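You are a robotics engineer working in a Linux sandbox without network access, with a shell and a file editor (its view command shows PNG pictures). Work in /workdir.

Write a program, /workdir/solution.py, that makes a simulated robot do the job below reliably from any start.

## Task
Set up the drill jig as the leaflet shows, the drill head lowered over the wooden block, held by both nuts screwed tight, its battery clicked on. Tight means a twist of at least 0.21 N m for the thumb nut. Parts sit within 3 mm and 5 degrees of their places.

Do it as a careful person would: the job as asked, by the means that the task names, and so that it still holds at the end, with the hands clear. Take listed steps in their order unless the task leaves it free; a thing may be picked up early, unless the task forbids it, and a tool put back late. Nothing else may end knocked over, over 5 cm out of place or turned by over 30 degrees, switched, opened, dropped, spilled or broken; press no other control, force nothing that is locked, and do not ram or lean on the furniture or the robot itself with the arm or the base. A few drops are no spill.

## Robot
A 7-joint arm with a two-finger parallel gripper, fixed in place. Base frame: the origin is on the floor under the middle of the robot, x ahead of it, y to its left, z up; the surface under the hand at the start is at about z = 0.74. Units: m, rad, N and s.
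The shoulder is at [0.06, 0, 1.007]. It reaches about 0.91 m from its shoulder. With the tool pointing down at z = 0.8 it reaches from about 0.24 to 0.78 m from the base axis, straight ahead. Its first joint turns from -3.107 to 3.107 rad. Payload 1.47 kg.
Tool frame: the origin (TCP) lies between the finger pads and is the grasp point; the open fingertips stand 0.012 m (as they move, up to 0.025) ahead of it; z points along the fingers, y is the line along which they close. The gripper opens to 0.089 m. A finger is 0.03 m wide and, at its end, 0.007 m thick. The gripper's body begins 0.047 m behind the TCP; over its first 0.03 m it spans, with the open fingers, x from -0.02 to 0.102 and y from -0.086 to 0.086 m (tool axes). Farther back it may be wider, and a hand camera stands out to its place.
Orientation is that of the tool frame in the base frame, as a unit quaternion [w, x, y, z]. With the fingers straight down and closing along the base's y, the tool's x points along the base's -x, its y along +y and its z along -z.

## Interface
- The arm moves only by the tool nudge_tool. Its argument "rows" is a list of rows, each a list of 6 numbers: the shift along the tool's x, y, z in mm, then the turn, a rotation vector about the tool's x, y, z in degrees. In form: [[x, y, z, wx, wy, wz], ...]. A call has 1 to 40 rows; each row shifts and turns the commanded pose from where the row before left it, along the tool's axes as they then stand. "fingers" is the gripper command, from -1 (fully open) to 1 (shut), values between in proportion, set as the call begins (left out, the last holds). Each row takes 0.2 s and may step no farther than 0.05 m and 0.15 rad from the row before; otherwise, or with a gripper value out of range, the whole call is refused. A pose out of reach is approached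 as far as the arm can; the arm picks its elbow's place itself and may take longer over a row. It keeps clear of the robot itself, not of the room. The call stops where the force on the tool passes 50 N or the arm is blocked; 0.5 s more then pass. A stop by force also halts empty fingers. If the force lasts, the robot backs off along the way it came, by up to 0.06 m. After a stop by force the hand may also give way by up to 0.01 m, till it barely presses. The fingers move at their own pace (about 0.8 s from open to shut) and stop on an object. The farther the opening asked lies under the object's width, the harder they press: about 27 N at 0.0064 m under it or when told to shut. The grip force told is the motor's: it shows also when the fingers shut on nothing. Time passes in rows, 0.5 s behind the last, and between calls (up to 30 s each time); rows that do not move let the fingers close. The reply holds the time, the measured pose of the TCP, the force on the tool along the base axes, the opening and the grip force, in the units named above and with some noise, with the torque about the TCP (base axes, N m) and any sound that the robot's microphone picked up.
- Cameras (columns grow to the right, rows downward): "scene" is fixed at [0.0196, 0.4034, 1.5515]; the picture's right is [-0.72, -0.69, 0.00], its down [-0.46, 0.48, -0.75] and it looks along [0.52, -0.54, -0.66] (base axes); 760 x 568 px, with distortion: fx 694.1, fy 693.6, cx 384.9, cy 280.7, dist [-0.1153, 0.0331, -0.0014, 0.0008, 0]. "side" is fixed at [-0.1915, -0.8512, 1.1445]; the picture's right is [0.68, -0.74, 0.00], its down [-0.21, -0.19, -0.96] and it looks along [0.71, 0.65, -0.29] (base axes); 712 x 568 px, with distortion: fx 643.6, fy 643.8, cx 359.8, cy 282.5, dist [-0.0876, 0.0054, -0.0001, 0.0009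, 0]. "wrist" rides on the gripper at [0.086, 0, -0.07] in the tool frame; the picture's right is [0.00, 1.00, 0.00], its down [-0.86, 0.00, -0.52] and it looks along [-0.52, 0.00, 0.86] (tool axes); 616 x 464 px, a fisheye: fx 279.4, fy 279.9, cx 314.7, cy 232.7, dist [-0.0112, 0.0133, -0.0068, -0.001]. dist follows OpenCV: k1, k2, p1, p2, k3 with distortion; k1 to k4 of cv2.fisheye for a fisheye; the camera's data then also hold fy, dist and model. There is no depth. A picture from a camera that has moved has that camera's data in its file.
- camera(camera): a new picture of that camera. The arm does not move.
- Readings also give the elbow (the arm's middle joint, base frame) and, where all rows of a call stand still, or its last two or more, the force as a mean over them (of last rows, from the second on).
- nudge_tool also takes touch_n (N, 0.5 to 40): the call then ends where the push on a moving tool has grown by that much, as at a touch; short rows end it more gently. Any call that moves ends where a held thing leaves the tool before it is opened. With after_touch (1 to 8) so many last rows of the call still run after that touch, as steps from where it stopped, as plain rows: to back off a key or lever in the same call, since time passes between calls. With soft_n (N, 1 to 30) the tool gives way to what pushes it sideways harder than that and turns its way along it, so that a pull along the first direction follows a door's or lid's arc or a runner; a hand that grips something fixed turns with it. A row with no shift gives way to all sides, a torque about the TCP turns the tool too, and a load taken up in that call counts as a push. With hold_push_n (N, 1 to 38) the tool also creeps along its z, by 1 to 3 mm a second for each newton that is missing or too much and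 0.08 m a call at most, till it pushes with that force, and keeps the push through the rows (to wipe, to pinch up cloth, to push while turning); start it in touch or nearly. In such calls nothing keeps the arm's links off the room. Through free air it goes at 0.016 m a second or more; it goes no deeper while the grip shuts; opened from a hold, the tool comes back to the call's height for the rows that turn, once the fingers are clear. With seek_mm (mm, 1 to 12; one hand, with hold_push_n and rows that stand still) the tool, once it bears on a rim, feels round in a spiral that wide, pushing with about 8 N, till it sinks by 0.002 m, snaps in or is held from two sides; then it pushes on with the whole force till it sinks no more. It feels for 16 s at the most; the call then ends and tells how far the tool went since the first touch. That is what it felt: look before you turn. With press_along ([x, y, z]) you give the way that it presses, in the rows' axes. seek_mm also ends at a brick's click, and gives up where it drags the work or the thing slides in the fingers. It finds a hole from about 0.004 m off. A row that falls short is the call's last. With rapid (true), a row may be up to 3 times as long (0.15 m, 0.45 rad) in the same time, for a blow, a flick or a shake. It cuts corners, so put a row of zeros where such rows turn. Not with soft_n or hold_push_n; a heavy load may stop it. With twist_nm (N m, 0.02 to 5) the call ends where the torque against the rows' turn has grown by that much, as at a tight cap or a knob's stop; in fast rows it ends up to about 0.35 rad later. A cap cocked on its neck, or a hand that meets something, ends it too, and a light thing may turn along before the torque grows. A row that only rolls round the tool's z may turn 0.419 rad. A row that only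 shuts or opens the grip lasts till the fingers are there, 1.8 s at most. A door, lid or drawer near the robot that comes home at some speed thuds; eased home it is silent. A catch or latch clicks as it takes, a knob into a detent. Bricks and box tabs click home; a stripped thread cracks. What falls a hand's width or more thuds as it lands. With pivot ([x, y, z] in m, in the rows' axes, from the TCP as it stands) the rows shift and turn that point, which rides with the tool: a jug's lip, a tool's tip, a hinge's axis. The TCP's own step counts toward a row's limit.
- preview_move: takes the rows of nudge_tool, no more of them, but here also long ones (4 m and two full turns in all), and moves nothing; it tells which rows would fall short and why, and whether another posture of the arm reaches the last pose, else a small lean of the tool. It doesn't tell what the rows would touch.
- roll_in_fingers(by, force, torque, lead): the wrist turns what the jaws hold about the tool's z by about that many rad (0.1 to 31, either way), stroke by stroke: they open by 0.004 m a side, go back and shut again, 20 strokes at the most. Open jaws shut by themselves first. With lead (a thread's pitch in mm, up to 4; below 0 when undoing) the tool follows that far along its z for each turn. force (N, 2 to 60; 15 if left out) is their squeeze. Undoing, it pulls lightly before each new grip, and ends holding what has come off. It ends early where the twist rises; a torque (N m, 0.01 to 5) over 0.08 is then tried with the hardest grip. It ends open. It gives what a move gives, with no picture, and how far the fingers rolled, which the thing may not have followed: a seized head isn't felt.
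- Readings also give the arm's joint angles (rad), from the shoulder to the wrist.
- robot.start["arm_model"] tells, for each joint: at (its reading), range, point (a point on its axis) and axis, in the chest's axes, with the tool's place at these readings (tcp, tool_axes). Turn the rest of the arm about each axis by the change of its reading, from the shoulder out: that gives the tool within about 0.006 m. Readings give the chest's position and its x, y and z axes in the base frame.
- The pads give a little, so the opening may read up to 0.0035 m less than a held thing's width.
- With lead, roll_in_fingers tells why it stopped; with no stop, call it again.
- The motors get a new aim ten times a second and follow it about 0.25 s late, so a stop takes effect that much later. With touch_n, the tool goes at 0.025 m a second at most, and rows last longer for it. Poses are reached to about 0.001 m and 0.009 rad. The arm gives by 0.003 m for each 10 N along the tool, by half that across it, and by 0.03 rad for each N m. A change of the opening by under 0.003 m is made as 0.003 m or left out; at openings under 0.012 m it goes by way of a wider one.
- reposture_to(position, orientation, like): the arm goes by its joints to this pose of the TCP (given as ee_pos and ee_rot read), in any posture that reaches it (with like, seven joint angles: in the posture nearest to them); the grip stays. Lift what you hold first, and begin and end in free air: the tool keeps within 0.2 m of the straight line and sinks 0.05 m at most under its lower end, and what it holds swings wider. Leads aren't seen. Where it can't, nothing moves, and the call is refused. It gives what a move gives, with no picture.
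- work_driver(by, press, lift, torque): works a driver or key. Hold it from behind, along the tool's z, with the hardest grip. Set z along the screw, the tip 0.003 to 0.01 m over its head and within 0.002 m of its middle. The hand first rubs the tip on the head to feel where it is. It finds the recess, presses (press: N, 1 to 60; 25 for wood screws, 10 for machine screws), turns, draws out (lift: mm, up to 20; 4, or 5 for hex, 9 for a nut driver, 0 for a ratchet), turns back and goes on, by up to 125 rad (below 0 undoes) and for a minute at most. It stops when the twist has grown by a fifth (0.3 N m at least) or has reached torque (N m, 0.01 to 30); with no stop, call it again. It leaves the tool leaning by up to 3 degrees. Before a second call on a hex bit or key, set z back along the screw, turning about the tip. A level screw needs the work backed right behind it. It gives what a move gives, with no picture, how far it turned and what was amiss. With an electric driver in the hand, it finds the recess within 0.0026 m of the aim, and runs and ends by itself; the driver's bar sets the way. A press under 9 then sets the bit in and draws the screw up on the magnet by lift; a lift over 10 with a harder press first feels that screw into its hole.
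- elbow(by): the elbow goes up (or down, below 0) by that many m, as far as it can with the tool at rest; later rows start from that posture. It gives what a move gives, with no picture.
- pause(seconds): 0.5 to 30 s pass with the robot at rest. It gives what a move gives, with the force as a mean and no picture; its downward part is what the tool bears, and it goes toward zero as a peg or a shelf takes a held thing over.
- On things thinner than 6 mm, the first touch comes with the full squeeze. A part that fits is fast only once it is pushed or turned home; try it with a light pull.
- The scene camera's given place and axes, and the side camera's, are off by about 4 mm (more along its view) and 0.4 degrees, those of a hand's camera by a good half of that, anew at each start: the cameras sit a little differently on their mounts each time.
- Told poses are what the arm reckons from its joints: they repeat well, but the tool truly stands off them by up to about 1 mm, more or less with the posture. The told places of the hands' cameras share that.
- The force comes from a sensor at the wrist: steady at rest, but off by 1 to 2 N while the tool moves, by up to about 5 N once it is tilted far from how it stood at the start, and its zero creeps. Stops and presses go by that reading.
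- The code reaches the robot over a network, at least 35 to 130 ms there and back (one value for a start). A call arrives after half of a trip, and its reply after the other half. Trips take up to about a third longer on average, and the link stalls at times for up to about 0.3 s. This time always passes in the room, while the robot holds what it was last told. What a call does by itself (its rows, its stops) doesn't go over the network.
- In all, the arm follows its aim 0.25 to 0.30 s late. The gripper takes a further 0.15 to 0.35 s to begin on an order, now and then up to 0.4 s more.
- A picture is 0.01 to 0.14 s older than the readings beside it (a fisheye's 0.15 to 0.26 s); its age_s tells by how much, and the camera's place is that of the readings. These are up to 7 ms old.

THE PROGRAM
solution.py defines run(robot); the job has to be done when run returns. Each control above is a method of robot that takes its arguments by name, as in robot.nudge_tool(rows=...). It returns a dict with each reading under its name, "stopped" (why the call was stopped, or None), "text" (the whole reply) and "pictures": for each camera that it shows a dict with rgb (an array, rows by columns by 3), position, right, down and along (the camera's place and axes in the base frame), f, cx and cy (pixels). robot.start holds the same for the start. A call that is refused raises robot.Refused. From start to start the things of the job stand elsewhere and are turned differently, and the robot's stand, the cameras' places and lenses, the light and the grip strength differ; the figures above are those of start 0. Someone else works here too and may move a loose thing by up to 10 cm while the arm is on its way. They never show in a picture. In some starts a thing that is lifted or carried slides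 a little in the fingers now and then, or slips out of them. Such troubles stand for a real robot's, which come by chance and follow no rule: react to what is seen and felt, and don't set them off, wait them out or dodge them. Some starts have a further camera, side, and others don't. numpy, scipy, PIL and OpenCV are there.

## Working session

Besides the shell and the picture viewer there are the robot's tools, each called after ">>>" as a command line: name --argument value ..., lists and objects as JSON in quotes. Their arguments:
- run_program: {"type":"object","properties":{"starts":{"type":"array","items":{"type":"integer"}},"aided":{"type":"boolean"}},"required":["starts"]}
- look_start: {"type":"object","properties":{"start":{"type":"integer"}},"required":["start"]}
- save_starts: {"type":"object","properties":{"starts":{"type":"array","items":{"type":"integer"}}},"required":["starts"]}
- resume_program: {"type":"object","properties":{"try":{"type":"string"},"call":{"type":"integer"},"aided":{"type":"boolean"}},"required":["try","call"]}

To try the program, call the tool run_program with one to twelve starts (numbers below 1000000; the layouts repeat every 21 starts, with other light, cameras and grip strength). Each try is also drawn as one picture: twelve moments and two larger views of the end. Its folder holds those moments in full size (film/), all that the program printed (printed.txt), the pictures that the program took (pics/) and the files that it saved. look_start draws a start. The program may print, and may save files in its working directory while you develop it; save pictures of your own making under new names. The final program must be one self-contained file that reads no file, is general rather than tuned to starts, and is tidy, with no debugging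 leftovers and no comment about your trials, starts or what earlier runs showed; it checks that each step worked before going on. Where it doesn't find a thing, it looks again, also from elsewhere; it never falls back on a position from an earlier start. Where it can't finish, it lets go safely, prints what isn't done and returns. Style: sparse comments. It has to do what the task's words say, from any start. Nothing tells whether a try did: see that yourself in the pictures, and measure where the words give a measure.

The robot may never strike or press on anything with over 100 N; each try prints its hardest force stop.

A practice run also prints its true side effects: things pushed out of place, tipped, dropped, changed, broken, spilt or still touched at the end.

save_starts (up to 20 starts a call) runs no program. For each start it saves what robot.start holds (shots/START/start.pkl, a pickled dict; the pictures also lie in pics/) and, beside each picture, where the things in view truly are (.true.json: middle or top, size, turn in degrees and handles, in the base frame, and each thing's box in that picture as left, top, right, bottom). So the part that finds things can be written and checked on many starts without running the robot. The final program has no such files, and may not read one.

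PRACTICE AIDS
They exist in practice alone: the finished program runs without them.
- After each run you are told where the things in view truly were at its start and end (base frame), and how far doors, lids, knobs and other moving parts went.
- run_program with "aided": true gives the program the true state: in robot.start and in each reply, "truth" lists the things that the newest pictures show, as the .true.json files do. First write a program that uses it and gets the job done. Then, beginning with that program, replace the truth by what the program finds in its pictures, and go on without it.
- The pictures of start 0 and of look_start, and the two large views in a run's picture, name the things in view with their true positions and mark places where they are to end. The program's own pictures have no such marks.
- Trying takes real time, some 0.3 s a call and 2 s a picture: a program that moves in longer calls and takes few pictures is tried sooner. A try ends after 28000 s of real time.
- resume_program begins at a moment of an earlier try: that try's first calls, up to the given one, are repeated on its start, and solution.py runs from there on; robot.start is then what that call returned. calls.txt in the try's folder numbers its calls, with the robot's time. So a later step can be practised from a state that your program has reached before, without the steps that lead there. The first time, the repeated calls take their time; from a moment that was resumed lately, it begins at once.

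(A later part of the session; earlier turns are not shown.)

```bash
cd /workdir && cat src/e_arm.py src/f_seats.py
```

```text
# ---------------------------------------------------------------- the arm

OPEN = 0.089


class Arm:
    def __init__(self, robot):
        self.robot, self.chain = robot, Chain(robot.start)
        self.heard = []
        self.note(robot.start)
        self.lens = Lens(robot.start["pictures"]["wrist"], self.T)

    def note(self, reply):
        self.reply = reply
        self.T = pose(reply["ee_pos"], Rotation.from_quat(np.roll(reply["ee_rot"], -1)).as_matrix())
        self.q, self.width = np.array(reply["joint angles"]), reply["width"]
        self.force, self.torque = np.array(reply.get("mean force", reply["ft_force"])), np.array(reply["torque"])
        return reply

    def call(self, control, **arguments):
        try:
            return self.note(getattr(self.robot, control)(**arguments))
        except self.robot.Refused as refusal:
            raise Trouble(f"the robot refused a move: {refusal}") from None

    def move(self, target, speed=0.15, rate=35, rest=0, **options):
        """Goes straight to the pose at this speed (m/s) and rate (degrees/s); tells whether it got there."""
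        distance, degrees = gap(self.T, target)
        count = min(int(max(distance / speed, degrees / rate) / 0.2) + 1, 40 - rest)
        way = [blend(self.T, target, s) for s in np.linspace(0, 1, count + 1)]
        steps = [inv(a) @ b for a, b in zip(way, way[1:])]
        rows = [[*(s[:3, 3] / MM), *np.degrees(rotvec(s[:3, :3]))] for s in steps] + [[0] * 6] * rest
        stopped = self.call("nudge_tool", rows=np.round(rows, 4).tolist(), **options)["stopped"]
        distance, degrees = gap(self.T, target)
        return not stopped and distance < 4 * MM and degrees < 2.5

    def go(self, target, **options):
        if not self.move(target, **options):
            raise Trouble(self.reply["stopped"] or "the arm fell short of its aim")

    def go_exactly(self, target, **options):
        for _ in range(3):
            self.go(target, rest=1, **options)
            distance, degrees = gap(self.T, target)
            if distance < 0.22 * MM and degrees < 0.2:
                break

    def swing_to(self, target, q):
        quaternion = np.roll(Rotation.from_matrix(target[:3, :3]).as_quat(), 1)
        self.call("reposture_to", position=target[:3, 3].tolist(), orientation=quaternion.tolist(), like=q.tolist())
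        if self.reply["stopped"]:
            raise Trouble(self.reply["stopped"])

    def set_opening(self, width):
        self.call("nudge_tool", rows=[[0] * 6], fingers=float(np.clip(1 - 2 * width / OPEN, -1, 1)))

    def rest(self):
        self.call("pause", seconds=0.5)

    def look(self):
        self.rest()
        picture = self.robot.camera(camera="wrist")["pictures"]["wrist"]
        return View(self.lens, picture, self.T[:3, 3], self.width)


# ---------------------------------------------------------------- room to move

@functools.cache
def hand_points(width_mm):
    """Test points on the hand, and the room that each needs."""
    parts = [(apply(T, piece.skin(pitch * MM)), need * MM) for piece, T, pitch, need in hand_pieces(width_mm * MM)]
    return np.vstack([p for p, _ in parts]), np.hstack([np.full(len(p), need) for p, need in parts])


def carried(poses, points):
    return points @ poses[:, :3, :3].transpose(0, 2, 1) + poses[:, None, :3, 3]


def room(points, need, things, bench=-np.inf, far=0.03):
    """For each row of points, the least room to spare."""
    spare = np.minimum((points[..., 2] - bench - need).min(1), far)
    low, high = points.min(1), points.max(1)
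    reach = far + np.max(need)
    for thing in things:
        near = norm(np.clip(thing.p, low, high) - thing.p) < thing.shape.radius + reach
        if near.any():
            spare[near] = np.minimum(spare[near], (thing.distance(points[near], reach) - need).min(1))
    return spare


def hand_room(poses, width, things, bench=-np.inf):
    points, need = hand_points(round(width / MM))
    return room(carried(np.array(poses), points), need, things, bench)


def link_room(chain, q, things, bench):
    joints = chain.forward(q)[1]
    forearm = joints[:, None, 3] + np.linspace(0, 1, 9)[:, None] * (joints[:, None, 5] - joints[:, None, 3])
    return room(forearm, np.linspace(0.11, 0.06, 9), things, bench)


def awkwardness(chain, q):
    """Grows as joints near their ends and as the arm stretches out or swings its elbow aside."""
    slack = np.minimum(q - chain.low, chain.high - q).min(1)
    return np.maximum(0.6 - slack, 0) * 2 + np.maximum(0.9 - q[:, 3], 0) * 2 + np.abs(q[:, 2])


# ---------------------------------------------------------------- grasps

# Faces to pinch: closing axis, width, their span across that axis and along z, the depth worth having (mm).
GRIPS = {
    "pin": [(Y, 14, (0, 0), (-12, 20), 20)],
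    "sleeve": [(Y, 21.6, (0, 0), (19, 49.5), 22)],
    "washer": [(Y, 23, (0, 0), (-2.5, 2.5), 4.6)],
    "nut": [(Y, 29.6, (0, 0), (-8, 8), 13)],
    "board": [(Y, 50, (-16, 16), (-6, 6), 11)],
    "block": [(Y, 50, (-16, 16), (-9, 9), 15)],
    "battery": [(Y, 42, (-19, 19), (-17, 17), 22), (X, 39, (-21, 21), (-17, 17), 22)],
    "head": [(X, 49, (-23, 23), (11, 67), 36)],
}
# Further faces, good only for fetching a part nearer.
FETCH_GRIPS = {
    "board": [(Y, 50, (s * 16, s * 48), (-6, 6), 11) for s in BOTH],
    "block": [(Y, 50, (s * 16, s * 48), (-9, 9), 15) for s in BOTH],
    "head": [(X, 27.7, (0, 0), (-20, -7), 30)],
}


@functools.cache
def grasps(kind, fetching):
    """Tool poses in the part's frame, with their widths, costs and a number shared by those alike but for symmetry."""
    poses, widths, costs, families = [], [], [], []
    pitches = np.unique(np.hstack([np.arange(-30, 31, 5), [-12, 12], np.arange(-180, 180, 7.5)]))
    spins = np.arange(0, 360, 10 if kind in ROUND else 180)
    faces = GRIPS[kind] + FETCH_GRIPS.get(kind, []) * fetching
    for number, (axis, width, across, along, worth) in enumerate(faces):
        face = lattice((min(across), along[0]), (max(across), along[1]), worth / 14).reshape(-1, 2)
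        face = face @ np.array([np.cross(axis, Z), Z])
        middle = face.mean(0)
        ample = np.sum((face[:, 2] > along[1] - worth) & (norm(face[:, :2] - middle[:2]) < 14.5))
        for pitch, aside in itertools.product(pitches, (0, -6, 6, -11, 11)):
            z = turn(axis, pitch) @ -Z
            R = np.stack([np.cross(axis, z), axis, z], 1)
            spots = (face - middle) @ R - aside * X
            spots = spots[np.abs(spots[:, 0]) < 14.5, 2]
            for depth in spots.min() + worth * np.array([0.4, 0.55, 0.7, 0.82, 0.92, 1.0, 1.15, 1.3, 1.5]):
                held = np.sum((spots < depth) & (spots > depth - 40)) / ample
                if held < 0.33:
                    continue
                G = pose((middle + R @ [aside, 0, depth]) * MM - fingertip(width * MM) * z, R)
                cost = 3 * abs(1 - held) + abs(aside) / 10 + abs((depth - spots.min()) / worth - 1) / 3
                poses += [pose(R=turn(Z, s)) @ G for s in spins]
                widths += [width * MM] * len(spins)
                costs += [cost + 2 * (number >= len(GRIPS[kind]))] * len(spins)
                families += [len(poses)] * len(spins)
    return np.array(poses), np.array(widths), np.array(costs), np.array(families)


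class Transfer:
    """A way to take a thing to a goal: the grasp, the openings before and after, and the arm's postures."""

    def __init__(self, grasp, width, opening, q):
        self.grasp, self.width, self.opening, self.q = grasp, width, opening, q
        self.goal = self.goal_q = self.release = None


def rising(T, height):
    return [shifted(T, h * Z) for h in np.linspace(0, height, int(height / 0.012) + 2)]


class Planner:
    def __init__(self, chain, things, bench):
        self.chain, self.things, self.bench = chain, things, bench

    def picks(self, thing, others, fetching, allowed=None):
        """Grasps that can be taken where the thing lies, best first, each with its family."""
        G, widths, costs, families = grasps(thing.kind, fetching)
        T = thing.T @ G
        lean = angle(T[:, :3, 2], -Z)
        lowest = T[:, 2, 3] + T[:, 2, 2] * fingertip(widths) - np.abs(T[:, 2, 0]) * 0.0155 - np.abs(T[:, 2, 1]) * widths / 2
        spare = self.chain.spare_reach(T)
        usable = (lean < 68) & (lowest > self.bench + 0.4 * MM) & (spare > 2 * MM)
        if allowed:
            usable &= allowed(G)
        facing = angle(T[:, :2, 0], T[:, :2, 3] - self.chain.shoulder[:2])
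        costs = costs + lean / 25 + (facing / 180) ** 3 * 0.3 + np.maximum(0.02 - spare, 0) * 60
        order = np.flatnonzero(usable)[np.argsort(costs[usable])]
        for batch in np.array_split(order, len(order) // 60 + 1)[:25]:
            found = []
            for width in np.unique(widths[batch]):
                found += self.free_picks(thing, others, batch[widths[batch] == width], T, width)
            for extra, i, opening, q in sorted(found, key=lambda f: f[0] + costs[f[1]]):
                yield Transfer(G[i], widths[i], opening, q), families[i]

    def free_picks(self, thing, others, batch, T, width):
        batch = batch[hand_room(T[batch], width, others, self.bench) > 0]
        found = []
        for slack in (16 * MM, 10 * MM, 6 * MM):
            if not len(batch):
                break
            spare = hand_room(T[batch], width + slack, others)
            fits = (spare > 0) & (hand_room(T[batch], width + slack, [thing]) > 0)
            if fits.any():
                q, reached = self.chain.solve(T[batch[fits]])
                reached &= link_room(self.chain, q, others, self.bench) > 0
                extra = awkwardness(self.chain, q) + np.maximum(1 - spare[fits] / 0.006, 0) + (0.016 - slack) * 60
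                found += [(e, i, width + slack, a) for e, i, a, ok in zip(extra, batch[fits], q, reached) if ok]
            batch = batch[~fits]
        return found

    def place(self, thing, others, way, goals, lift):
        """Completes the transfer with the best of the goals that its grasp can serve."""
        T = goals @ way.grasp
        usable = (angle(T[:, :3, 2], -Z) < 68) & (self.chain.spare_reach(T) > 0.01)
        if usable.any():
            usable[usable] = hand_room(T[usable], way.width, others, self.bench) > 0
        if not usable.any():
            return False
        goals, T = goals[usable], T[usable]
        q, reached = self.chain.solve(T)
        reached &= self.chain.solve(shifted(T, lift * Z), q)[1] & (link_room(self.chain, q, others, self.bench) > 0)
        tight = np.maximum(1 - hand_room(shifted(T, 4 * MM * Z), way.width + 8 * MM, others) / 0.006, 0)
        for i in np.argsort(awkwardness(self.chain, q) + tight + np.abs(q[:, 6]) / 30)[:8]:
            for slack in (16 * MM, 8 * MM) * bool(reached[i]):
                around = others + [Thing(thing.kind, goals[i])]
                if hand_room(rising(T[i], lift), way.width + slack, around).min() > 0:
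                    way.goal, way.goal_q, way.release = goals[i], q[i], way.width + slack
                    return True
        return False

    def transfer(self, thing, goals, lift, fetching=False, allowed=None, ignoring=()):
        others = [t for t in self.things if t is not thing and t not in ignoring]
        hopeless = set()
        for way, family in self.picks(thing, others, fetching, allowed):
            if family in hopeless:
                continue
            if not self.place(thing, others, way, np.array(goals), lift):
                hopeless.add(family)
            elif hand_room(rising(thing.T @ way.grasp, 0.1), way.opening, others + [thing]).min() > 0:
                return way
            if len(hopeless) > 120:
                break
        return None


# ---------------------------------------------------------------- the leaflet's steps

class Seat:
    """A part's place on the jig, and how far above it the part first meets the jig (mm)."""

    def __init__(self, kind, place, entry):
        self.kind, self.T, self.entry = kind, pose(np.array(place) * MM), entry * MM
        self.thing = None

    def goals(self, jig):
        """The poses in which the part may be let go."""
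        T = jig.T @ self.T
        if self.kind in ("board", "block"):
            # Leaning toward the fences takes the hand camera's bracket past the post.
            T = T @ pose(3 * MM * Z, turn(X, -7))
        return [T @ pose(R=turn(Z, a)) for a in range(0, 360, 15 if self.kind in ROUND else 180)]

    def allows(self, G):
        """Which grasps suit the way this part goes in."""
        pitch = angle(G[:, :3, 2], -Z)
        if self.kind == "nut":
            return (pitch < 1) & (norm(G[:, :2, 3]) < MM)
        if self.kind in ("board", "block"):
            return (pitch > 7) & (pitch < 16) & (G[:, 2, 0] < 0)
        return pitch < {"washer": 11, "battery": 26, "sleeve": 61, "pin": 53, "head": 61}[self.kind]


def leaflet_steps():
    posts = [s * POST for s in BOTH]
    return ([Seat("pin", (x, y, 12), 12) for x, y in PIN_HOLES]
            + [Seat("board", (0, 0, 6), 33), Seat("block", (0, 0, 21), 21)]
            + [Seat("sleeve", (x, 0, 49.5), POST_TOP) for x in posts]
            + [Seat("head", (0, 0, 106), POST_TOP - 99)]
            + [Seat("washer", (x, 0, 119.5), POST_TOP - 117) for x in posts]
            + [Seat("nut", (x, 0, 130), POST_TOP - 122) for x in posts]
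            + [Seat("battery", (0, 0, 189.8), 6)])
```

```bash
cd /workdir && cat tmp/dev.py tmp/findall.py tmp/plantest.py tmp/survey.py tmp/lst.py tmp/cam.py; cat tmp/o1 tmp/o2; cat solution.py | tail -50
```

```text
import sys,pickle,glob,json,time,os
sys.path.insert(0,'/workdir/tmp')
for f in sorted(glob.glob('/workdir/src/*.py')): exec(compile(open(f).read(),f,'exec'))
import cam
from lst import things as true_things
np.set_printoptions(precision=2,suppress=True,linewidth=200)
STARTS=[0,1,3,4,5,7,9,10,12,15,17,20]
KIND={'waste board':'board','wooden block':'block','stop pin':'pin','depth sleeve':'sleeve','thick washer':'washer','small drill head':'head','thumb nut':'nut','battery pack':'battery'}
def tool_of(r):
    q=r['ee_rot']; return pose(r['ee_pos'],Rotation.from_quat(q[1:]+q[:1]).as_matrix())
def survey(s):
    st=pickle.load(open(f'/workdir/shots/{s}/start.pkl','rb')); L=pickle.load(open(f'/workdir/runs/008_start{s}/log.pkl','rb'))
    lens=Lens(st['pictures']['wrist'],tool_of(st)); V=[View(lens,c,r['ee_pos'],r['width']) for r,c,_ in L]; lens.learn_bench(V[:6])
    return lens,V,L
def true_jig(s):
    o=np.mean([t['centre'] for t in true_things(s%21) if 'sleeve' in t['name']],0)-[.08,.35,0]
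    return pose([o[0],o[1],.756],turn(Z,-90))
def true_world(s):
    J=true_jig(s); W=[Thing('jig',J)]
    for k,d in (('stand',(75,-255)),('tray',(-15,-260)),('sleeve rack',(80,350)),('pin rack',(80,220))): W.append(Thing(k,shifted(J,np.array([*d,-16])*MM)))
    for t in true_things(s%21):
        th=Thing(KIND[t['name']],pose(t['centre'],turn(Z,t['yaw'])@turn(X,t['tilt']))); th.tilt=t['tilt']; W.append(th)
    return W
def overlay(v,things,P=None,half=.1,N=400,others=()):
    if P is None: k=1; c=np.array([308,232]); im=v.image.copy(); sz=(616,464)
    else:
        c=v.pixels(np.asarray(P,float)); k=N/2/(half/v.pixel_size(P)); sz=(N,N)
        im=cv2.warpAffine(v.image,np.array([[k,0,N/2-k*c[0]],[0,k,N/2-k*c[1]]]),sz,flags=cv2.INTER_CUBIC)
    im=(255*(im.clip(0,255)/255.)**0.7).astype('uint8')
    for t in things:
        for a in (v.outline(t,[o for o in others if o is not t],pitch=min(2.5,5/k))[1]-c)*k+np.array(sz)/2: cv2.circle(im,(int(round(a[0])),int(round(a[1]))),0,(0,255,255),-1)
    return im
from dev import *
def report(s,W):
    out=[]
    for t in true_things(s%21):
        c=[w for w in W if w.kind==KIND[t['name']]]
        if not c: out.append('MISS '+t['name']); continue
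        w=min(c,key=lambda w:norm(w.p-t['centre'])); e=norm(w.p-t['centre'])*1000; tl=angle(w.T[:3,2],Z)
        if w.kind in('washer','nut','sleeve'): tl=min(tl,180-tl)
        ye=0 if w.kind in ROUND else (heading(w.T[:3,0])-t['yaw']+90)%180-90
        out.append('%s %.2f'%(w.kind[:3],w.score)+(' <<e%.1f t%.0f/%d y%.0f>>'%(e,tl,t['tilt'],ye) if e>3 or abs(tl-t['tilt'])>4 or abs(ye)>3 else ''))
    return ' '.join(out)
for s in map(int,sys.argv[1:]):
    lens,V,L=survey(s); W=[]; lo,hi=np.array([.22,-.78]),np.array([.95,.5]); t0=time.time(); ts=[]
    W+=find({'jig':1},Floor(V[:6],W,lo,hi,.004),.74); W[0].T[2,3]=.756; calibrate(lens,W[0],V[6:]+V[2:4],[]); ts.append(time.time()-t0)
    lf=find_leaflet(V[:6],.74,np.array([.6,-.5]),np.array([1.15,.5])); W.append(lf); ts.append(time.time()-t0)
    tall=find({'head':1,'sleeve':2},Floor(V,W,lo,hi,.003),.74,.6); W+=find(dict.fromkeys(RACKS,1),Floor(V,W+tall,lo,hi,.003),.74,.6)
    ts.append(time.time()-t0)
    for k,n in PARTS.items(): W+=find({k:n},Floor(V,W,lo,hi,.002 if SHAPES[k].radius<.04 else .003),.74)
    ts.append(time.time()-t0)
    T=lf.T@inv(LEAN)
    print(s,np.array(ts).round(),T[:3,3]*1000,round(heading(T[:3,0])),[(w.kind[:2],round(float(w.score),2),*[round(float(x)) for x in np.array(gap(w.T,t.T))*[1000,1]]) for w in W for t in true_world(s)[:5] if w.kind==t.kind]); print('   ',report(s,W),flush=True)
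    pickle.dump([(w.kind,w.T) for w in W],open(f'tmp/world{s}.pkl','wb'))
from dev import *
for s in map(int,sys.argv[1:]):
    st=pickle.load(open(f'shots/{s}/start.pkl','rb')); ch=Chain(st)
    W=true_world(s)
    if os.path.exists(f'tmp/world{s}.pkl'):
        for k,T in pickle.load(open(f'tmp/world{s}.pkl','rb')):
            if k=='leaflet': W.append(Thing(k,T))
            for w in W:
                if w.kind==k and getattr(w,'tilt',0) and norm(w.p-T[:3,3])<.006: w.T=pose(w.p,T[:3,:3])
    for w in W:
        if w.kind=='washer' and not w.tilt: w.T[2,3]+=.0005
    P=Planner(ch,W,.74); out=[]
    for seat in leaflet_steps():
        th=[w for w in W if w.kind==seat.kind and not w.fitted][0]; t0=time.time()
        way=P.transfer(th,seat.goals(W[0]),seat.entry+.02,allowed=seat.allows); tag=''
        if not way:
            way=next(P.picks(th,[w for w in W if w is not th],True),[None])[0]; tag='F'
        out.append(seat.kind[:3]+tag+(':%.0f/%.0f'%(angle((th.T@way.grasp)[:3,2],-Z),angle(way.grasp[:3,2],-Z))+('w%.0f'%(way.width*1000) if seat.kind=='head' else '')+('s%.0f'%((way.opening-way.width)*1000) if way.opening-way.width<.015 else '') if way else ':NONE')+('(%.0fs)'%(time.time()-t0) if time.time()-t0>3 else ''))
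        th.T=W[0].T@seat.T; th.fitted=True
    print(s,*out,flush=True)

import pickle, time
D=np.diag([1.,-1,-1])
def run(robot):
    ch=Chain(robot.start); log=[]
    S={'r':robot.start}
    def go(T):
        q,ok=ch.solve(T[None])
        x=Rotation.from_matrix(T[:3,:3]).as_quat()
        try: r=robot.reposture_to(position=T[:3,3].tolist(),orientation=[float(v) for v in (x[3],*x[:3])],like=q[0].tolist())
        except robot.Refused as e:
            print('refused',e,ok); return
        if r['stopped']: print(r['stopped'])
        r=robot.pause(seconds=.5); c=robot.camera(camera='wrist')
        log.append((r,c['pictures']['wrist'],c['truth']))
    for x,y in [(.42,.2),(.68,.2),(.68,-.15),(.42,-.15),(.42,-.5),(.68,-.5)]:
        R=turn(Z,heading(np.array([x-.06,y])))@turn(Y,-28)@D
        go(pose(np.array([x,y,1.09])-R@[.086,0,-.07],R))
    o=np.mean([t['centre'] for t in robot.start['truth'] if 'sleeve' in t['name']],0)-[.08,.35,0]
    for a,z in ((-135,.94),(-45,.94),(45,.94),(135,.94)):
        R=turn(Z,heading(o-[.06,0,0])+a)@D
        go(pose([o[0],o[1],z]-R[:,0]*.02,R))
    pickle.dump(log,open('log.pkl','wb'))
import pickle, json, glob, numpy as np
def things(s):
    out=[]
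    for f in sorted(glob.glob(f'shots/{s}/pics/*.true.json')):
        for t in json.load(open(f))['things']:
            if not any(t['name']==o['name'] and t['centre']==o['centre'] for o in out): out.append(t)
    return sorted(out,key=lambda t:t['name'])
if __name__=='__main__':
  for s in range(22):
    st=pickle.load(open(f'shots/{s}/start.pkl','rb'))
    print(s,st['ee_pos'],st['chest position'][2],st['pictures']['scene']['position'].round(2), 'side' in st['pictures'])
    print('   '+' | '.join('%s %d,%d,%d y%d t%d'%(t['name'].split()[-1][:4],*[c*1000 for c in t['centre']],t['yaw'],t['tilt']) for t in things(s)))
import numpy as np, cv2, json, pickle
def project(c,P):
    P=np.asarray(P,float); q=P-np.asarray(c['position'])
    x,y,z=q@np.asarray(c['right']),q@np.asarray(c['down']),q@np.asarray(c['along'])
    d=c['dist']
    if c['model']=='fisheye':
        r=np.hypot(x,y)+1e-12; th=np.arctan2(r,z); t2=th*th
        s=th*(1+t2*(d[0]+t2*(d[1]+t2*(d[2]+t2*d[3]))))/r
        u,v=x*s,y*s
    else:
        x=x/z;y=y/z;r2=x*x+y*y;k=1+r2*(d[0]+r2*(d[1]+r2*d[4]))
        u=x*k+2*d[2]*x*y+d[3]*(r2+2*x*x); v=y*k+d[2]*(r2+2*y*y)+2*d[3]*x*y
    return np.stack([c['f']*u+c['cx'],c['fy']*v+c['cy']],-1)
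def virt(c,P,half,n,rgb=None):
    """pinhole crop looking at P, covering +-half metres"""
    P=np.asarray(P,float); a=P-c['position']; a/=np.linalg.norm(a)
    r=np.cross(c['down'],a); r/=np.linalg.norm(r); d=np.cross(a,r)
    g=np.linspace(-half,half,n); X,Y=np.meshgrid(g,g)
    uv=project(c,P+X[...,None]*r+Y[...,None]*d).astype(np.float32)
    return cv2.remap(c['rgb'] if rgb is None else rgb,uv[...,0],uv[...,1],cv2.INTER_CUBIC)
def load(p):
    c=json.load(open(p[:-4]+'.json'))
    for k in ('position','right','down','along','dist'): c[k]=np.array(c[k])
    c['rgb']=cv2.imread(p)[...,::-1].copy(); return c
def sheet(ims,cols,path='tmp/a.png'):
    ims=list(ims)
    while len(ims)%cols: ims.append(ims[0]*0)
    cv2.imwrite(path,np.vstack([np.hstack(ims[i:i+cols]) for i in range(0,len(ims),cols)])[...,::-1])
def label(im,t):
    im=np.ascontiguousarray(im); cv2.putText(im,str(t),(3,14),0,0.5,(255,255,0),1); return im
def ray(c,uv):
    K=np.array([[c['f'],0,c['cx']],[0,c['fy'],c['cy']],[0,0,1]])
    p=np.array(uv,float).reshape(-1,1,2)
    n=(cv2.fisheye.undistortPoints(p,K,c['dist']) if c['model']=='fisheye' else cv2.undistortPoints(p,K,c['dist']))[:,0]
    d=n[:,:1]*c['right']+n[:,1:]*c['down']+c['along']; return d/np.linalg.norm(d,axis=1,keepdims=True)
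def tri(*obs):
    A=np.zeros((3,3));b=np.zeros(3)
    for c,uv in obs:
        d=ray(c,uv)[0]; M=np.eye(3)-np.outer(d,d); A+=M; b+=M@c['position']
    return np.linalg.solve(A,b)
def plane(c,O,U,V,hu,hv,res,grid=0.01):
    O,U,V=map(np.array,(O,U,V))
    a=np.arange(-hu,hu,res); b=np.arange(hv,-hv,-res); A,B=np.meshgrid(a,b)
    uv=project(c,O+A[...,None]*U+B[...,None]*V).astype(np.float32)
    im=cv2.remap(c['rgb'],uv[...,0],uv[...,1],cv2.INTER_CUBIC)
    im=(255*(im/255.)**0.7).astype('uint8')
    for i in range(-40,41):
        for j in range(-40,41):
            cv2.circle(im,(int(round((i*grid+hu)/res)),int(round((hv-j*grid)/res))),1 if (i%5 or j%5) else 2,(255,0,0) if i and j else (0,255,255),-1)
    return im
0 pin:0/0 pin:0/0 boa:10/10 blo:10/10 sle:0/0 sle:0/0 heaF:0/90w49 was:0/0 was:0/0 nut:0/0 nut:0/0 bat:0/0
1 pin:0/0 pin:0/0 boa:10/10 blo:10/10 sle:0/0 sle:0/0 hea:30/30w49 was:27/10(4s) wasF:10/38 nut:0/0 nutF:8/8 batF:NONE
3 pin:0/0 pin:0/0 boa:10/10 blo:10/10 sle:0/0 sle:0/0 heaF:8/97w28 was:0/0 was:0/0 nut:0/0 nut:0/0 bat:25/25
5 pin:0/0 pin:0/0 boa:10/10 blo:10/10 sle:0/0 sle:0/0 hea:31/60w49 was:0/0 wasF:NONE(3s) nut:0/0 nutF:38/38s10 bat:10/10
7 pin:0/0 pin:0/0 boa:10/10 blo:10/10 sle:0/0 sle:0/0 hea:68/23w49s6 wasF:1/38 was:0/0 nut:0/0 nutF:NONE bat:0/0
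9 pin:10/10 pin:0/0 boa:10/10 bloF:10/10 sle:0/0 sle:0/0 hea:61/20w49s10 wasF:3/30(5s) was:0/0 nut:0/0 nut:0/0 batF:NONE
4 pin:0/0 pin:25/53 boa:10/10 blo:10/10 sle:0/0 sle:0/0 heaF:NONE was:0/0 was:17/8 nut:0/0 nut:0/0 bat:0/0
12 pin:0/0 pin:0/0 boaF:38/38 blo:10/10 sle:0/0 sle:0/0 hea:30/60w49 was:0/0 was:0/0 nut:0/0 nut:0/0 bat:25/25
20 pin:5/5 pin:0/0 boa:10/10 blo:10/10 sle:0/0 sle:0/0 hea:23/60w49 was:0/0 was:0/0 nut:7/0 nutF:15/15 bat:0/0
10 pin:0/0 pin:0/0 boa:10/10 blo:10/10 sle:0/0 sle:0/0 heaF:16/105w49 was:32/8(5s) was:0/0 nut:0/0 nutF:20/20 bat:25/25
15 pin:0/0 pin:0/0 boa:10/10 blo:10/10 sle:0/0 sle:0/0 heaF:NONE was:0/0 was:30/8(4s) nut:39/0 nutF:8/8 bat:15/15
17 pin:0/0 pin:0/0 boa:10/10 blo:10/10 sle:0/0 sle:0/0 heaF:NONE was:0/0 was:0/0 nut:0/0 nut:0/0 bat:10/10(5s)
18 pin:0/0 pin:0/0 boa:10/10 blo:10/10 sle:0/0 sle:0/0 hea:30/30w49 was:0/0 was:0/0 nut:0/0 nut:0/0 batF:NONE
    def upright_seed(self, T):
        """An elbow-up posture that faces each pose."""
        bearing = np.radians(heading(T[:, :3, 3] - 0.25 * T[:, :3, 2] - self.shoulder))
        q = np.tile([0.0, 0.3, 0.0, 1.5, 0.0, 1.5, 0.0], (len(T), 1))
        q[:, 0] = bearing
        R = self.forward(q)[0][:, :3, :3]
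        half = unit(R[:, :, 2] + T[:, :3, 2])
        x = T[:, :3, 0] - 2 * half * np.sum(half * T[:, :3, 0], 1, keepdims=True)
        q[:, 6] = np.arctan2(np.sum(x * R[:, :, 1], 1), np.sum(x * R[:, :, 0], 1))
        return q

    def solve(self, T, seed=None, rounds=40):
        """Joint angles for rows of tool poses, and which of them are reached."""
        q = self.upright_seed(T) if seed is None else np.array(seed, float)
        free = np.array([1, 1, 0.15, 1, 1, 1, 1])
        for _ in range(rounds):
            F, points, axes = self.forward(q)
            miss = np.hstack([T[:, :3, 3] - F[:, :3, 3],
                              0.2 * rotvec(T[:, :3, :3] @ F[:, :3, :3].transpose(0, 2, 1))])
            if norm(miss).max() < 1e-4:
                break
            J = np.concatenate([np.cross(axes, F[:, None, :3, 3] - points), 0.2 * axes], 2) * free[:, None]
            damping = (1e-5 + 0.02 * norm(miss))[:, None, None] * np.eye(6)
            step = (J @ np.linalg.solve(J.transpose(0, 2, 1) @ J + damping, miss[..., None]))[..., 0] * free
            step /= np.maximum(1, np.abs(step).max(1, keepdims=True) / 0.4)
            q = np.clip(q + step, self.low + 0.08, self.high - 0.08)
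        return q, norm(miss) < 5e-4

import pickle, time
D=np.diag([1.,-1,-1])
def run(robot):
    ch=Chain(robot.start); log=[]
    S={'r':robot.start}
    def go(T):
        q,ok=ch.solve(T[None])
        x=Rotation.from_matrix(T[:3,:3]).as_quat()
        try: r=robot.reposture_to(position=T[:3,3].tolist(),orientation=[float(v) for v in (x[3],*x[:3])],like=q[0].tolist())
        except robot.Refused as e:
            print('refused',e,ok); return
        if r['stopped']: print(r['stopped'])
        r=robot.pause(seconds=.5); c=robot.camera(camera='wrist')
        log.append((r,c['pictures']['wrist'],c['truth']))
    for x,y in [(.42,.2),(.68,.2),(.68,-.15),(.42,-.15),(.42,-.5),(.68,-.5)]:
        R=turn(Z,heading(np.array([x-.06,y])))@turn(Y,-28)@D
        go(pose(np.array([x,y,1.09])-R@[.086,0,-.07],R))
    o=np.mean([t['centre'] for t in robot.start['truth'] if 'sleeve' in t['name']],0)-[.08,.35,0]
    for a,z in ((-135,.94),(-45,.94),(45,.94),(135,.94)):
        R=turn(Z,heading(o-[.06,0,0])+a)@D
        go(pose([o[0],o[1],z]-R[:,0]*.02,R))
    pickle.dump(log,open('log.pkl','wb'))
```

View /workdir/start0/pics/000_scene.png

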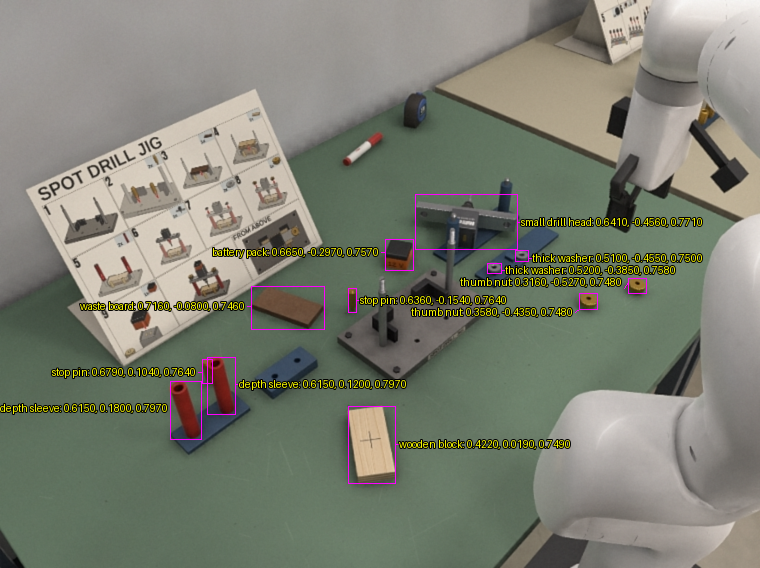

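```bash
cd /workdir && df -h . | tail -1 && python3 tmp/lst.py | head -44 | cut -c1-330
```

```text
/dev/vda        252G  1.9G   80G   3% /
0 [0.275, -0.3087, 1.0582] 1.0071 [0.02 0.4  1.55] True
   pack 665,-297,757 y-151 t0 | slee 615,180,797 y-90 t0 | slee 615,120,797 y-90 t0 | head 641,-456,771 y-149 t90 | pin 679,104,764 y142 t0 | pin 636,-154,764 y-101 t0 | wash 520,-385,758 y-90 t0 | wash 510,-455,750 y-86 t0 | nut 358,-435,748 y-112 t0 | nut 316,-527,748 y95 t0 | boar 716,-80,746 y18 t0 | bloc 422,19,749 y-37 t0
1 [0.3844, -0.0755, 1.1264] 1.0071 [ 0.29 -0.74  1.68] True
   pack 730,-559,757 y-49 t0 | slee 615,80,797 y-90 t0 | slee 615,20,797 y-90 t0 | head 610,-555,827 y-90 t0 | pin 654,-287,764 y-129 t0 | pin 612,-285,764 y-131 t0 | wash 531,-482,756 y-89 t36 | wash 516,-550,755 y-110 t25 | nut 412,-481,748 y-95 t0 | nut 438,-636,748 y-91 t0 | boar 411,-192,746 y-63 t0 | bloc 416,66,749 y111 t
2 [0.4092, -0.0797, 1.1463] 1.0069 [-0.11 -1.08  1.74] True
   pack 366,-472,757 y-103 t0 | slee 665,180,797 y-90 t0 | slee 665,120,797 y-90 t0 | head 660,-455,827 y-90 t0 | pin 689,-281,764 y136 t0 | pin 506,-216,764 y-46 t0 | wash 565,-386,758 y-84 t0 | wash 569,-476,750 y-96 t0 | nut 389,-371,748 y26 t0 | nut 472,-483,748 y60 t0 | boar 770,206,746 y110 t0 | bloc 756,-61,749 y-109 t0
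3 [0.4226, -0.0314, 1.0705] 1.0069 [ 0.22 -0.81  1.58] True
   pack 790,-305,757 y112 t0 | slee 665,230,797 y-90 t0 | slee 665,170,797 y-90 t0 | head 655,-433,771 y68 t90 | pin 565,38,764 y63 t0 | pin 578,243,764 y29 t0 | wash 573,-331,758 y-87 t0 | wash 576,-387,758 y-95 t0 | nut 459,-298,748 y32 t0 | nut 427,-449,748 y44 t0 | boar 781,-20,746 y67 t0 | bloc 759,236,749 y-111 t0
4 [0.3736, 0.1169, 1.0504] 1.0071 [0.59 0.73 1.46] True
   pack 421,-218,757 y135 t0 | slee 615,280,797 y-90 t0 | slee 615,220,797 y-90 t0 | head 678,-451,763 y-41 t90 | pin 473,22,764 y7 t0 | pin 508,-239,750 y-50 t76 | wash 520,-285,758 y-90 t0 | wash 510,-352,754 y-87 t21 | nut 499,-410,756 y163 t0 | nut 460,-357,748 y65 t0 | boar 693,-184,746 y172 t0 | bloc 422,240,749 y23 t0
5 [0.3977, 0.0987, 1.0589] 1.007 [ 0.02 -0.81  1.48] True
   pack 414,-646,757 y76 t0 | slee 615,80,797 y-90 t0 | slee 615,20,797 y-90 t0 | head 683,-371,765 y179 t90 | pin 440,-68,764 y122 t0 | pin 729,45,764 y-162 t0 | wash 517,-485,758 y-82 t0 | wash 516,-581,750 y-97 t0 | nut 454,-522,748 y8 t0 | nut 585,-642,756 y-132 t0 | boar 709,-50,746 y-80 t0 | bloc 481,78,749 y-156 t0
6 [0.4125, 0.3388, 1.0588] 1.0069 [ 0.09 -0.54  1.7 ] True
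   pack 507,-581,757 y-46 t0 | slee 615,280,797 y-90 t0 | slee 615,220,797 y-90 t0 | head 733,-323,763 y157 t90 | pin 625,-124,764 y-143 t0 | pin 682,-74,764 y90 t0 | wash 520,-285,758 y-90 t0 | wash 516,-379,750 y-111 t0 | nut 512,-429,756 y-94 t0 | nut 321,-311,748 y45 t0 | boar 698,209,746 y-122 t0 | bloc 434,258,749 y9 t0
7 [0.3268, 0.1426, 1.1331] 1.007 [-0.16 -0.66  1.48] True
   pack 401,-358,757 y104 t0 | slee 615,180,797 y-90 t0 | slee 615,120,797 y-90 t0 | head 687,-426,763 y-163 t90 | pin 652,-204,764 y-179 t0 | pin 674,-104,764 y29 t0 | wash 529,-388,757 y-99 t38 | wash 522,-433,758 y-89 t0 | nut 500,-513,756 y-57 t0 | nut 675,-613,748 y14 t0 | boar 421,10,746 y24 t0 | bloc 450,151,749 y3 t0
8 [0.4475, -0.1176, 1.09] 1.0071 [ 0.28 -0.83  1.44] True
   pack 704,-417,757 y35 t0 | slee 615,230,797 y-90 t0 | slee 615,170,797 y-90 t0 | head 610,-405,827 y-90 t0 | pin 401,-35,764 y132 t0 | pin 515,14,764 y-80 t0 | wash 520,-335,758 y-90 t0 | wash 524,-433,750 y-91 t0 | nut 383,-207,748 y174 t0 | nut 345,-397,748 y114 t0 | boar 690,-144,746 y150 t0 | bloc 438,254,749 y139 t0
9 [0.4037, 0.2263, 1.0482] 1.0071 [ 0.24 -0.9   1.96] True
   pack 675,-599,757 y103 t0 | slee 715,180,797 y-90 t0 | slee 715,120,797 y-90 t0 | head 780,-449,760 y-89 t76 | pin 797,-119,764 y8 t0 | pin 735,-63,764 y-123 t0 | wash 619,-376,757 y-84 t34 | wash 619,-455,750 y-105 t0 | nut 486,-368,748 y131 t0 | nut 476,-512,748 y125 t0 | boar 506,-6,746 y-50 t0 | bloc 781,89,749 y105 t0
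10 [0.37, 0.1282, 1.1074] 1.0071 [ 0.25 -0.75  1.54] True
   pack 716,-517,757 y-139 t0 | slee 665,330,797 y-90 t0 | slee 665,270,797 y-90 t0 | head 757,-85,764 y116 t90 | pin 578,208,764 y-59 t0 | pin 612,257,764 y108 t0 | wash 563,-231,757 y-93 t39 | wash 564,-286,758 y-93 t0 | nut 608,-333,748 y117 t0 | nut 739,-392,748 y-82 t0 | boar 733,46,746 y62 t0 | bloc 760,201,749 y-113 t0
11 [0.3234, -0.2316, 1.1402] 1.0072 [0.28 0.67 1.41] True
   pack 413,-293,757 y66 t0 | slee 615,280,797 y-90 t0 | slee 615,220,797 y-90 t0 | head 700,-284,763 y12 t90 | pin 678,-43,764 y-112 t0 | pin 668,218,764 y-33 t0 | wash 520,-285,758 y-90 t0 | wash 517,-383,750 y-66 t0 | nut 521,-440,756 y-108 t0 | nut 451,-355,748 y-117 t0 | boar 662,49,746 y29 t0 | bloc 488,138,749 y-46 t0
12 [0.3883, -0.0516, 1.1114] 1.007 [ 0.14 -0.75  1.69] True
   pack 609,-561,757 y80 t0 | slee 665,230,797 y-90 t0 | slee 665,170,797 y-90 t0 | head 604,-410,771 y159 t90 | pin 496,15,764 y-98 t0 | pin 725,145,764 y129 t0 | wash 567,-333,758 y-92 t0 | wash 568,-418,750 y-96 t0 | nut 397,-423,748 y-50 t0 | nut 434,-504,748 y-12 t0 | boar 814,-155,746 y54 t0 | bloc 450,234,749 y40 t0
13 [0.4231, -0.1025, 1.0816] 1.007 [ 0.22 -1.08  1.4 ] True
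   pack 451,-680,757 y-167 t0 | slee 615,80,797 y-90 t0 | slee 615,20,797 y-90 t0 | head 610,-555,827 y-90 t0 | pin 681,-350,764 y101 t0 | pin 717,-77,764 y11 t0 | wash 530,-481,756 y-89 t34 | wash 523,-554,750 y-64 t0 | nut 413,-403,748 y164 t0 | nut 542,-652,756 y149 t0 | boar 664,-202,746 y8 t0 | bloc 330,-102,749 y50 t0
14 [0.36, 0.1141, 1.1382] 1.0069 [ 0.2  -0.9   1.52] True
   pack 447,-620,757 y49 t0 | slee 615,180,797 y-90 t0 | slee 615,120,797 y-90 t0 | head 734,-415,763 y-26 t90 | pin 711,98,764 y-16 t0 | pin 713,-80,764 y50 t0 | wash 514,-383,758 y-98 t0 | wash 511,-431,757 y-103 t38 | nut 432,-537,748 y133 t0 | nut 691,-558,748 y-102 t0 | boar 712,-183,746 y-85 t0 | bloc 441,241,749 y-98 t0
15 [0.4471, -0.1811, 1.1489] 1.007 [ 0.28 -0.91  1.53] True
   pack 775,-263,757 y-140 t0 | slee 665,230,797 y-90 t0 | slee 665,170,797 y-90 t0 | head 724,-519,763 y-72 t90 | pin 730,74,764 y153 t0 | pin 600,77,764 y-171 t0 | wash 569,-337,758 y-68 t0 | wash 559,-382,756 y-90 t36 | nut 540,-449,752 y163 t42 | nut 591,-502,756 y-114 t0 | boar 720,-90,746 y109 t0 | bloc 709,317,749 y-78 t0
16 [0.4022, -0.2408, 1.0712] 1.0069 [0.45 0.57 1.52] True
   pack 331,-303,757 y-75 t0 | slee 615,180,797 y-90 t0 | slee 615,120,797 y-90 t0 | head 610,-455,827 y-90 t0 | pin 403,-79,764 y-127 t0 | pin 747,132,764 y-62 t0 | wash 530,-389,756 y-98 t36 | wash 519,-469,750 y-78 t0 | nut 309,-378,748 y-180 t0 | nut 361,-488,748 y95 t0 | boar 720,-139,746 y81 t0 | bloc 339,14,749 y12 t0
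17 [0.3542, -0.0424, 1.1365] 1.0067 [ 0.09 -0.58  1.74] True
   pack 548,-337,757 y92 t0 | slee 615,180,797 y-90 t0 | slee 615,120,797 y-90 t0 | head 765,-468,763 y-112 t90 | pin 546,106,764 y98 t0 | pin 678,-313,764 y-164 t0 | wash 520,-385,758 y-90 t0 | wash 529,-481,750 y-86 t0 | nut 360,-310,748 y70 t0 | nut 407,-395,748 y-8 t0 | boar 732,12,746 y-177 t0 | bloc 306,66,749 y112 t0
18 [0.3588, 0.0243, 1.0918] 1.0072 [ 0.18 -0.87  1.51] True
   pack 766,-498,757 y-47 t0 | slee 665,130,797 y-90 t0 | slee 665,70,797 y-90 t0 | head 660,-505,827 y-90 t0 | pin 462,-159,764 y-109 t0 | pin 711,-211,764 y119 t0 | wash 570,-435,758 y-90 t0 | wash 570,-485,758 y-90 t0 | nut 433,-508,748 y66 t0 | nut 468,-586,748 y25 t0 | boar 434,-72,746 y-140 t0 | bloc 406,103,749 y99 t0
19 [0.473, 0.2481, 1.1098] 1.0071 [-0.1  -0.95  1.82] True
   pack 434,-338,757 y28 t0 | slee 615,180,797 y-90 t0 | slee 615,120,797 y-90 t0 | head 610,-455,827 y-90 t0 | pin 660,5,764 y-78 t0 | pin 465,18,764 y-106 t0 | wash 520,-385,758 y-90 t0 | wash 513,-453,750 y-83 t0 | nut 413,-506,748 y18 t0 | nut 466,-561,748 y-19 t0 | boar 687,-273,746 y-31 t0 | bloc 514,243,749 y-99 t0
20 [0.3576, -0.2941, 1.1247] 1.0069 [ 0.21 -0.8   1.5 ] True
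   pack 470,-251,757 y-100 t0 | slee 715,230,797 y-90 t0 | slee 715,170,797 y-90 t0 | head 626,-457,771 y-99 t81 | pin 743,-183,764 y-171 t0 | pin 740,109,764 y-77 t0 | wash 618,-333,758 y-64 t0 | wash 620,-385,759 y-90 t2 | nut 557,-459,749 y52 t10 | nut 569,-570,748 y65 t0 | boar 568,124,746 y-142 t0 | bloc 434,102,749 y87 t0
21 [0.4447, -0.0746, 1.0997] 1.0071 [-0.06 -0.71  1.55] True
   pack 665,-297,757 y-151 t0 | slee 615,180,797 y-90 t0 | slee 615,120,797 y-90 t0 | head 641,-456,771 y-149 t90 | pin 679,104,764 y142 t0 | pin 636,-154,764 y-101 t0 | wash 520,-385,758 y-90 t0 | wash 510,-455,750 y-86 t0 | nut 358,-435,748 y-112 t0 | nut 316,-527,748 y95 t0 | boar 716,-80,746 y18 t0 | bloc 422,19,749 y-37 t0
```

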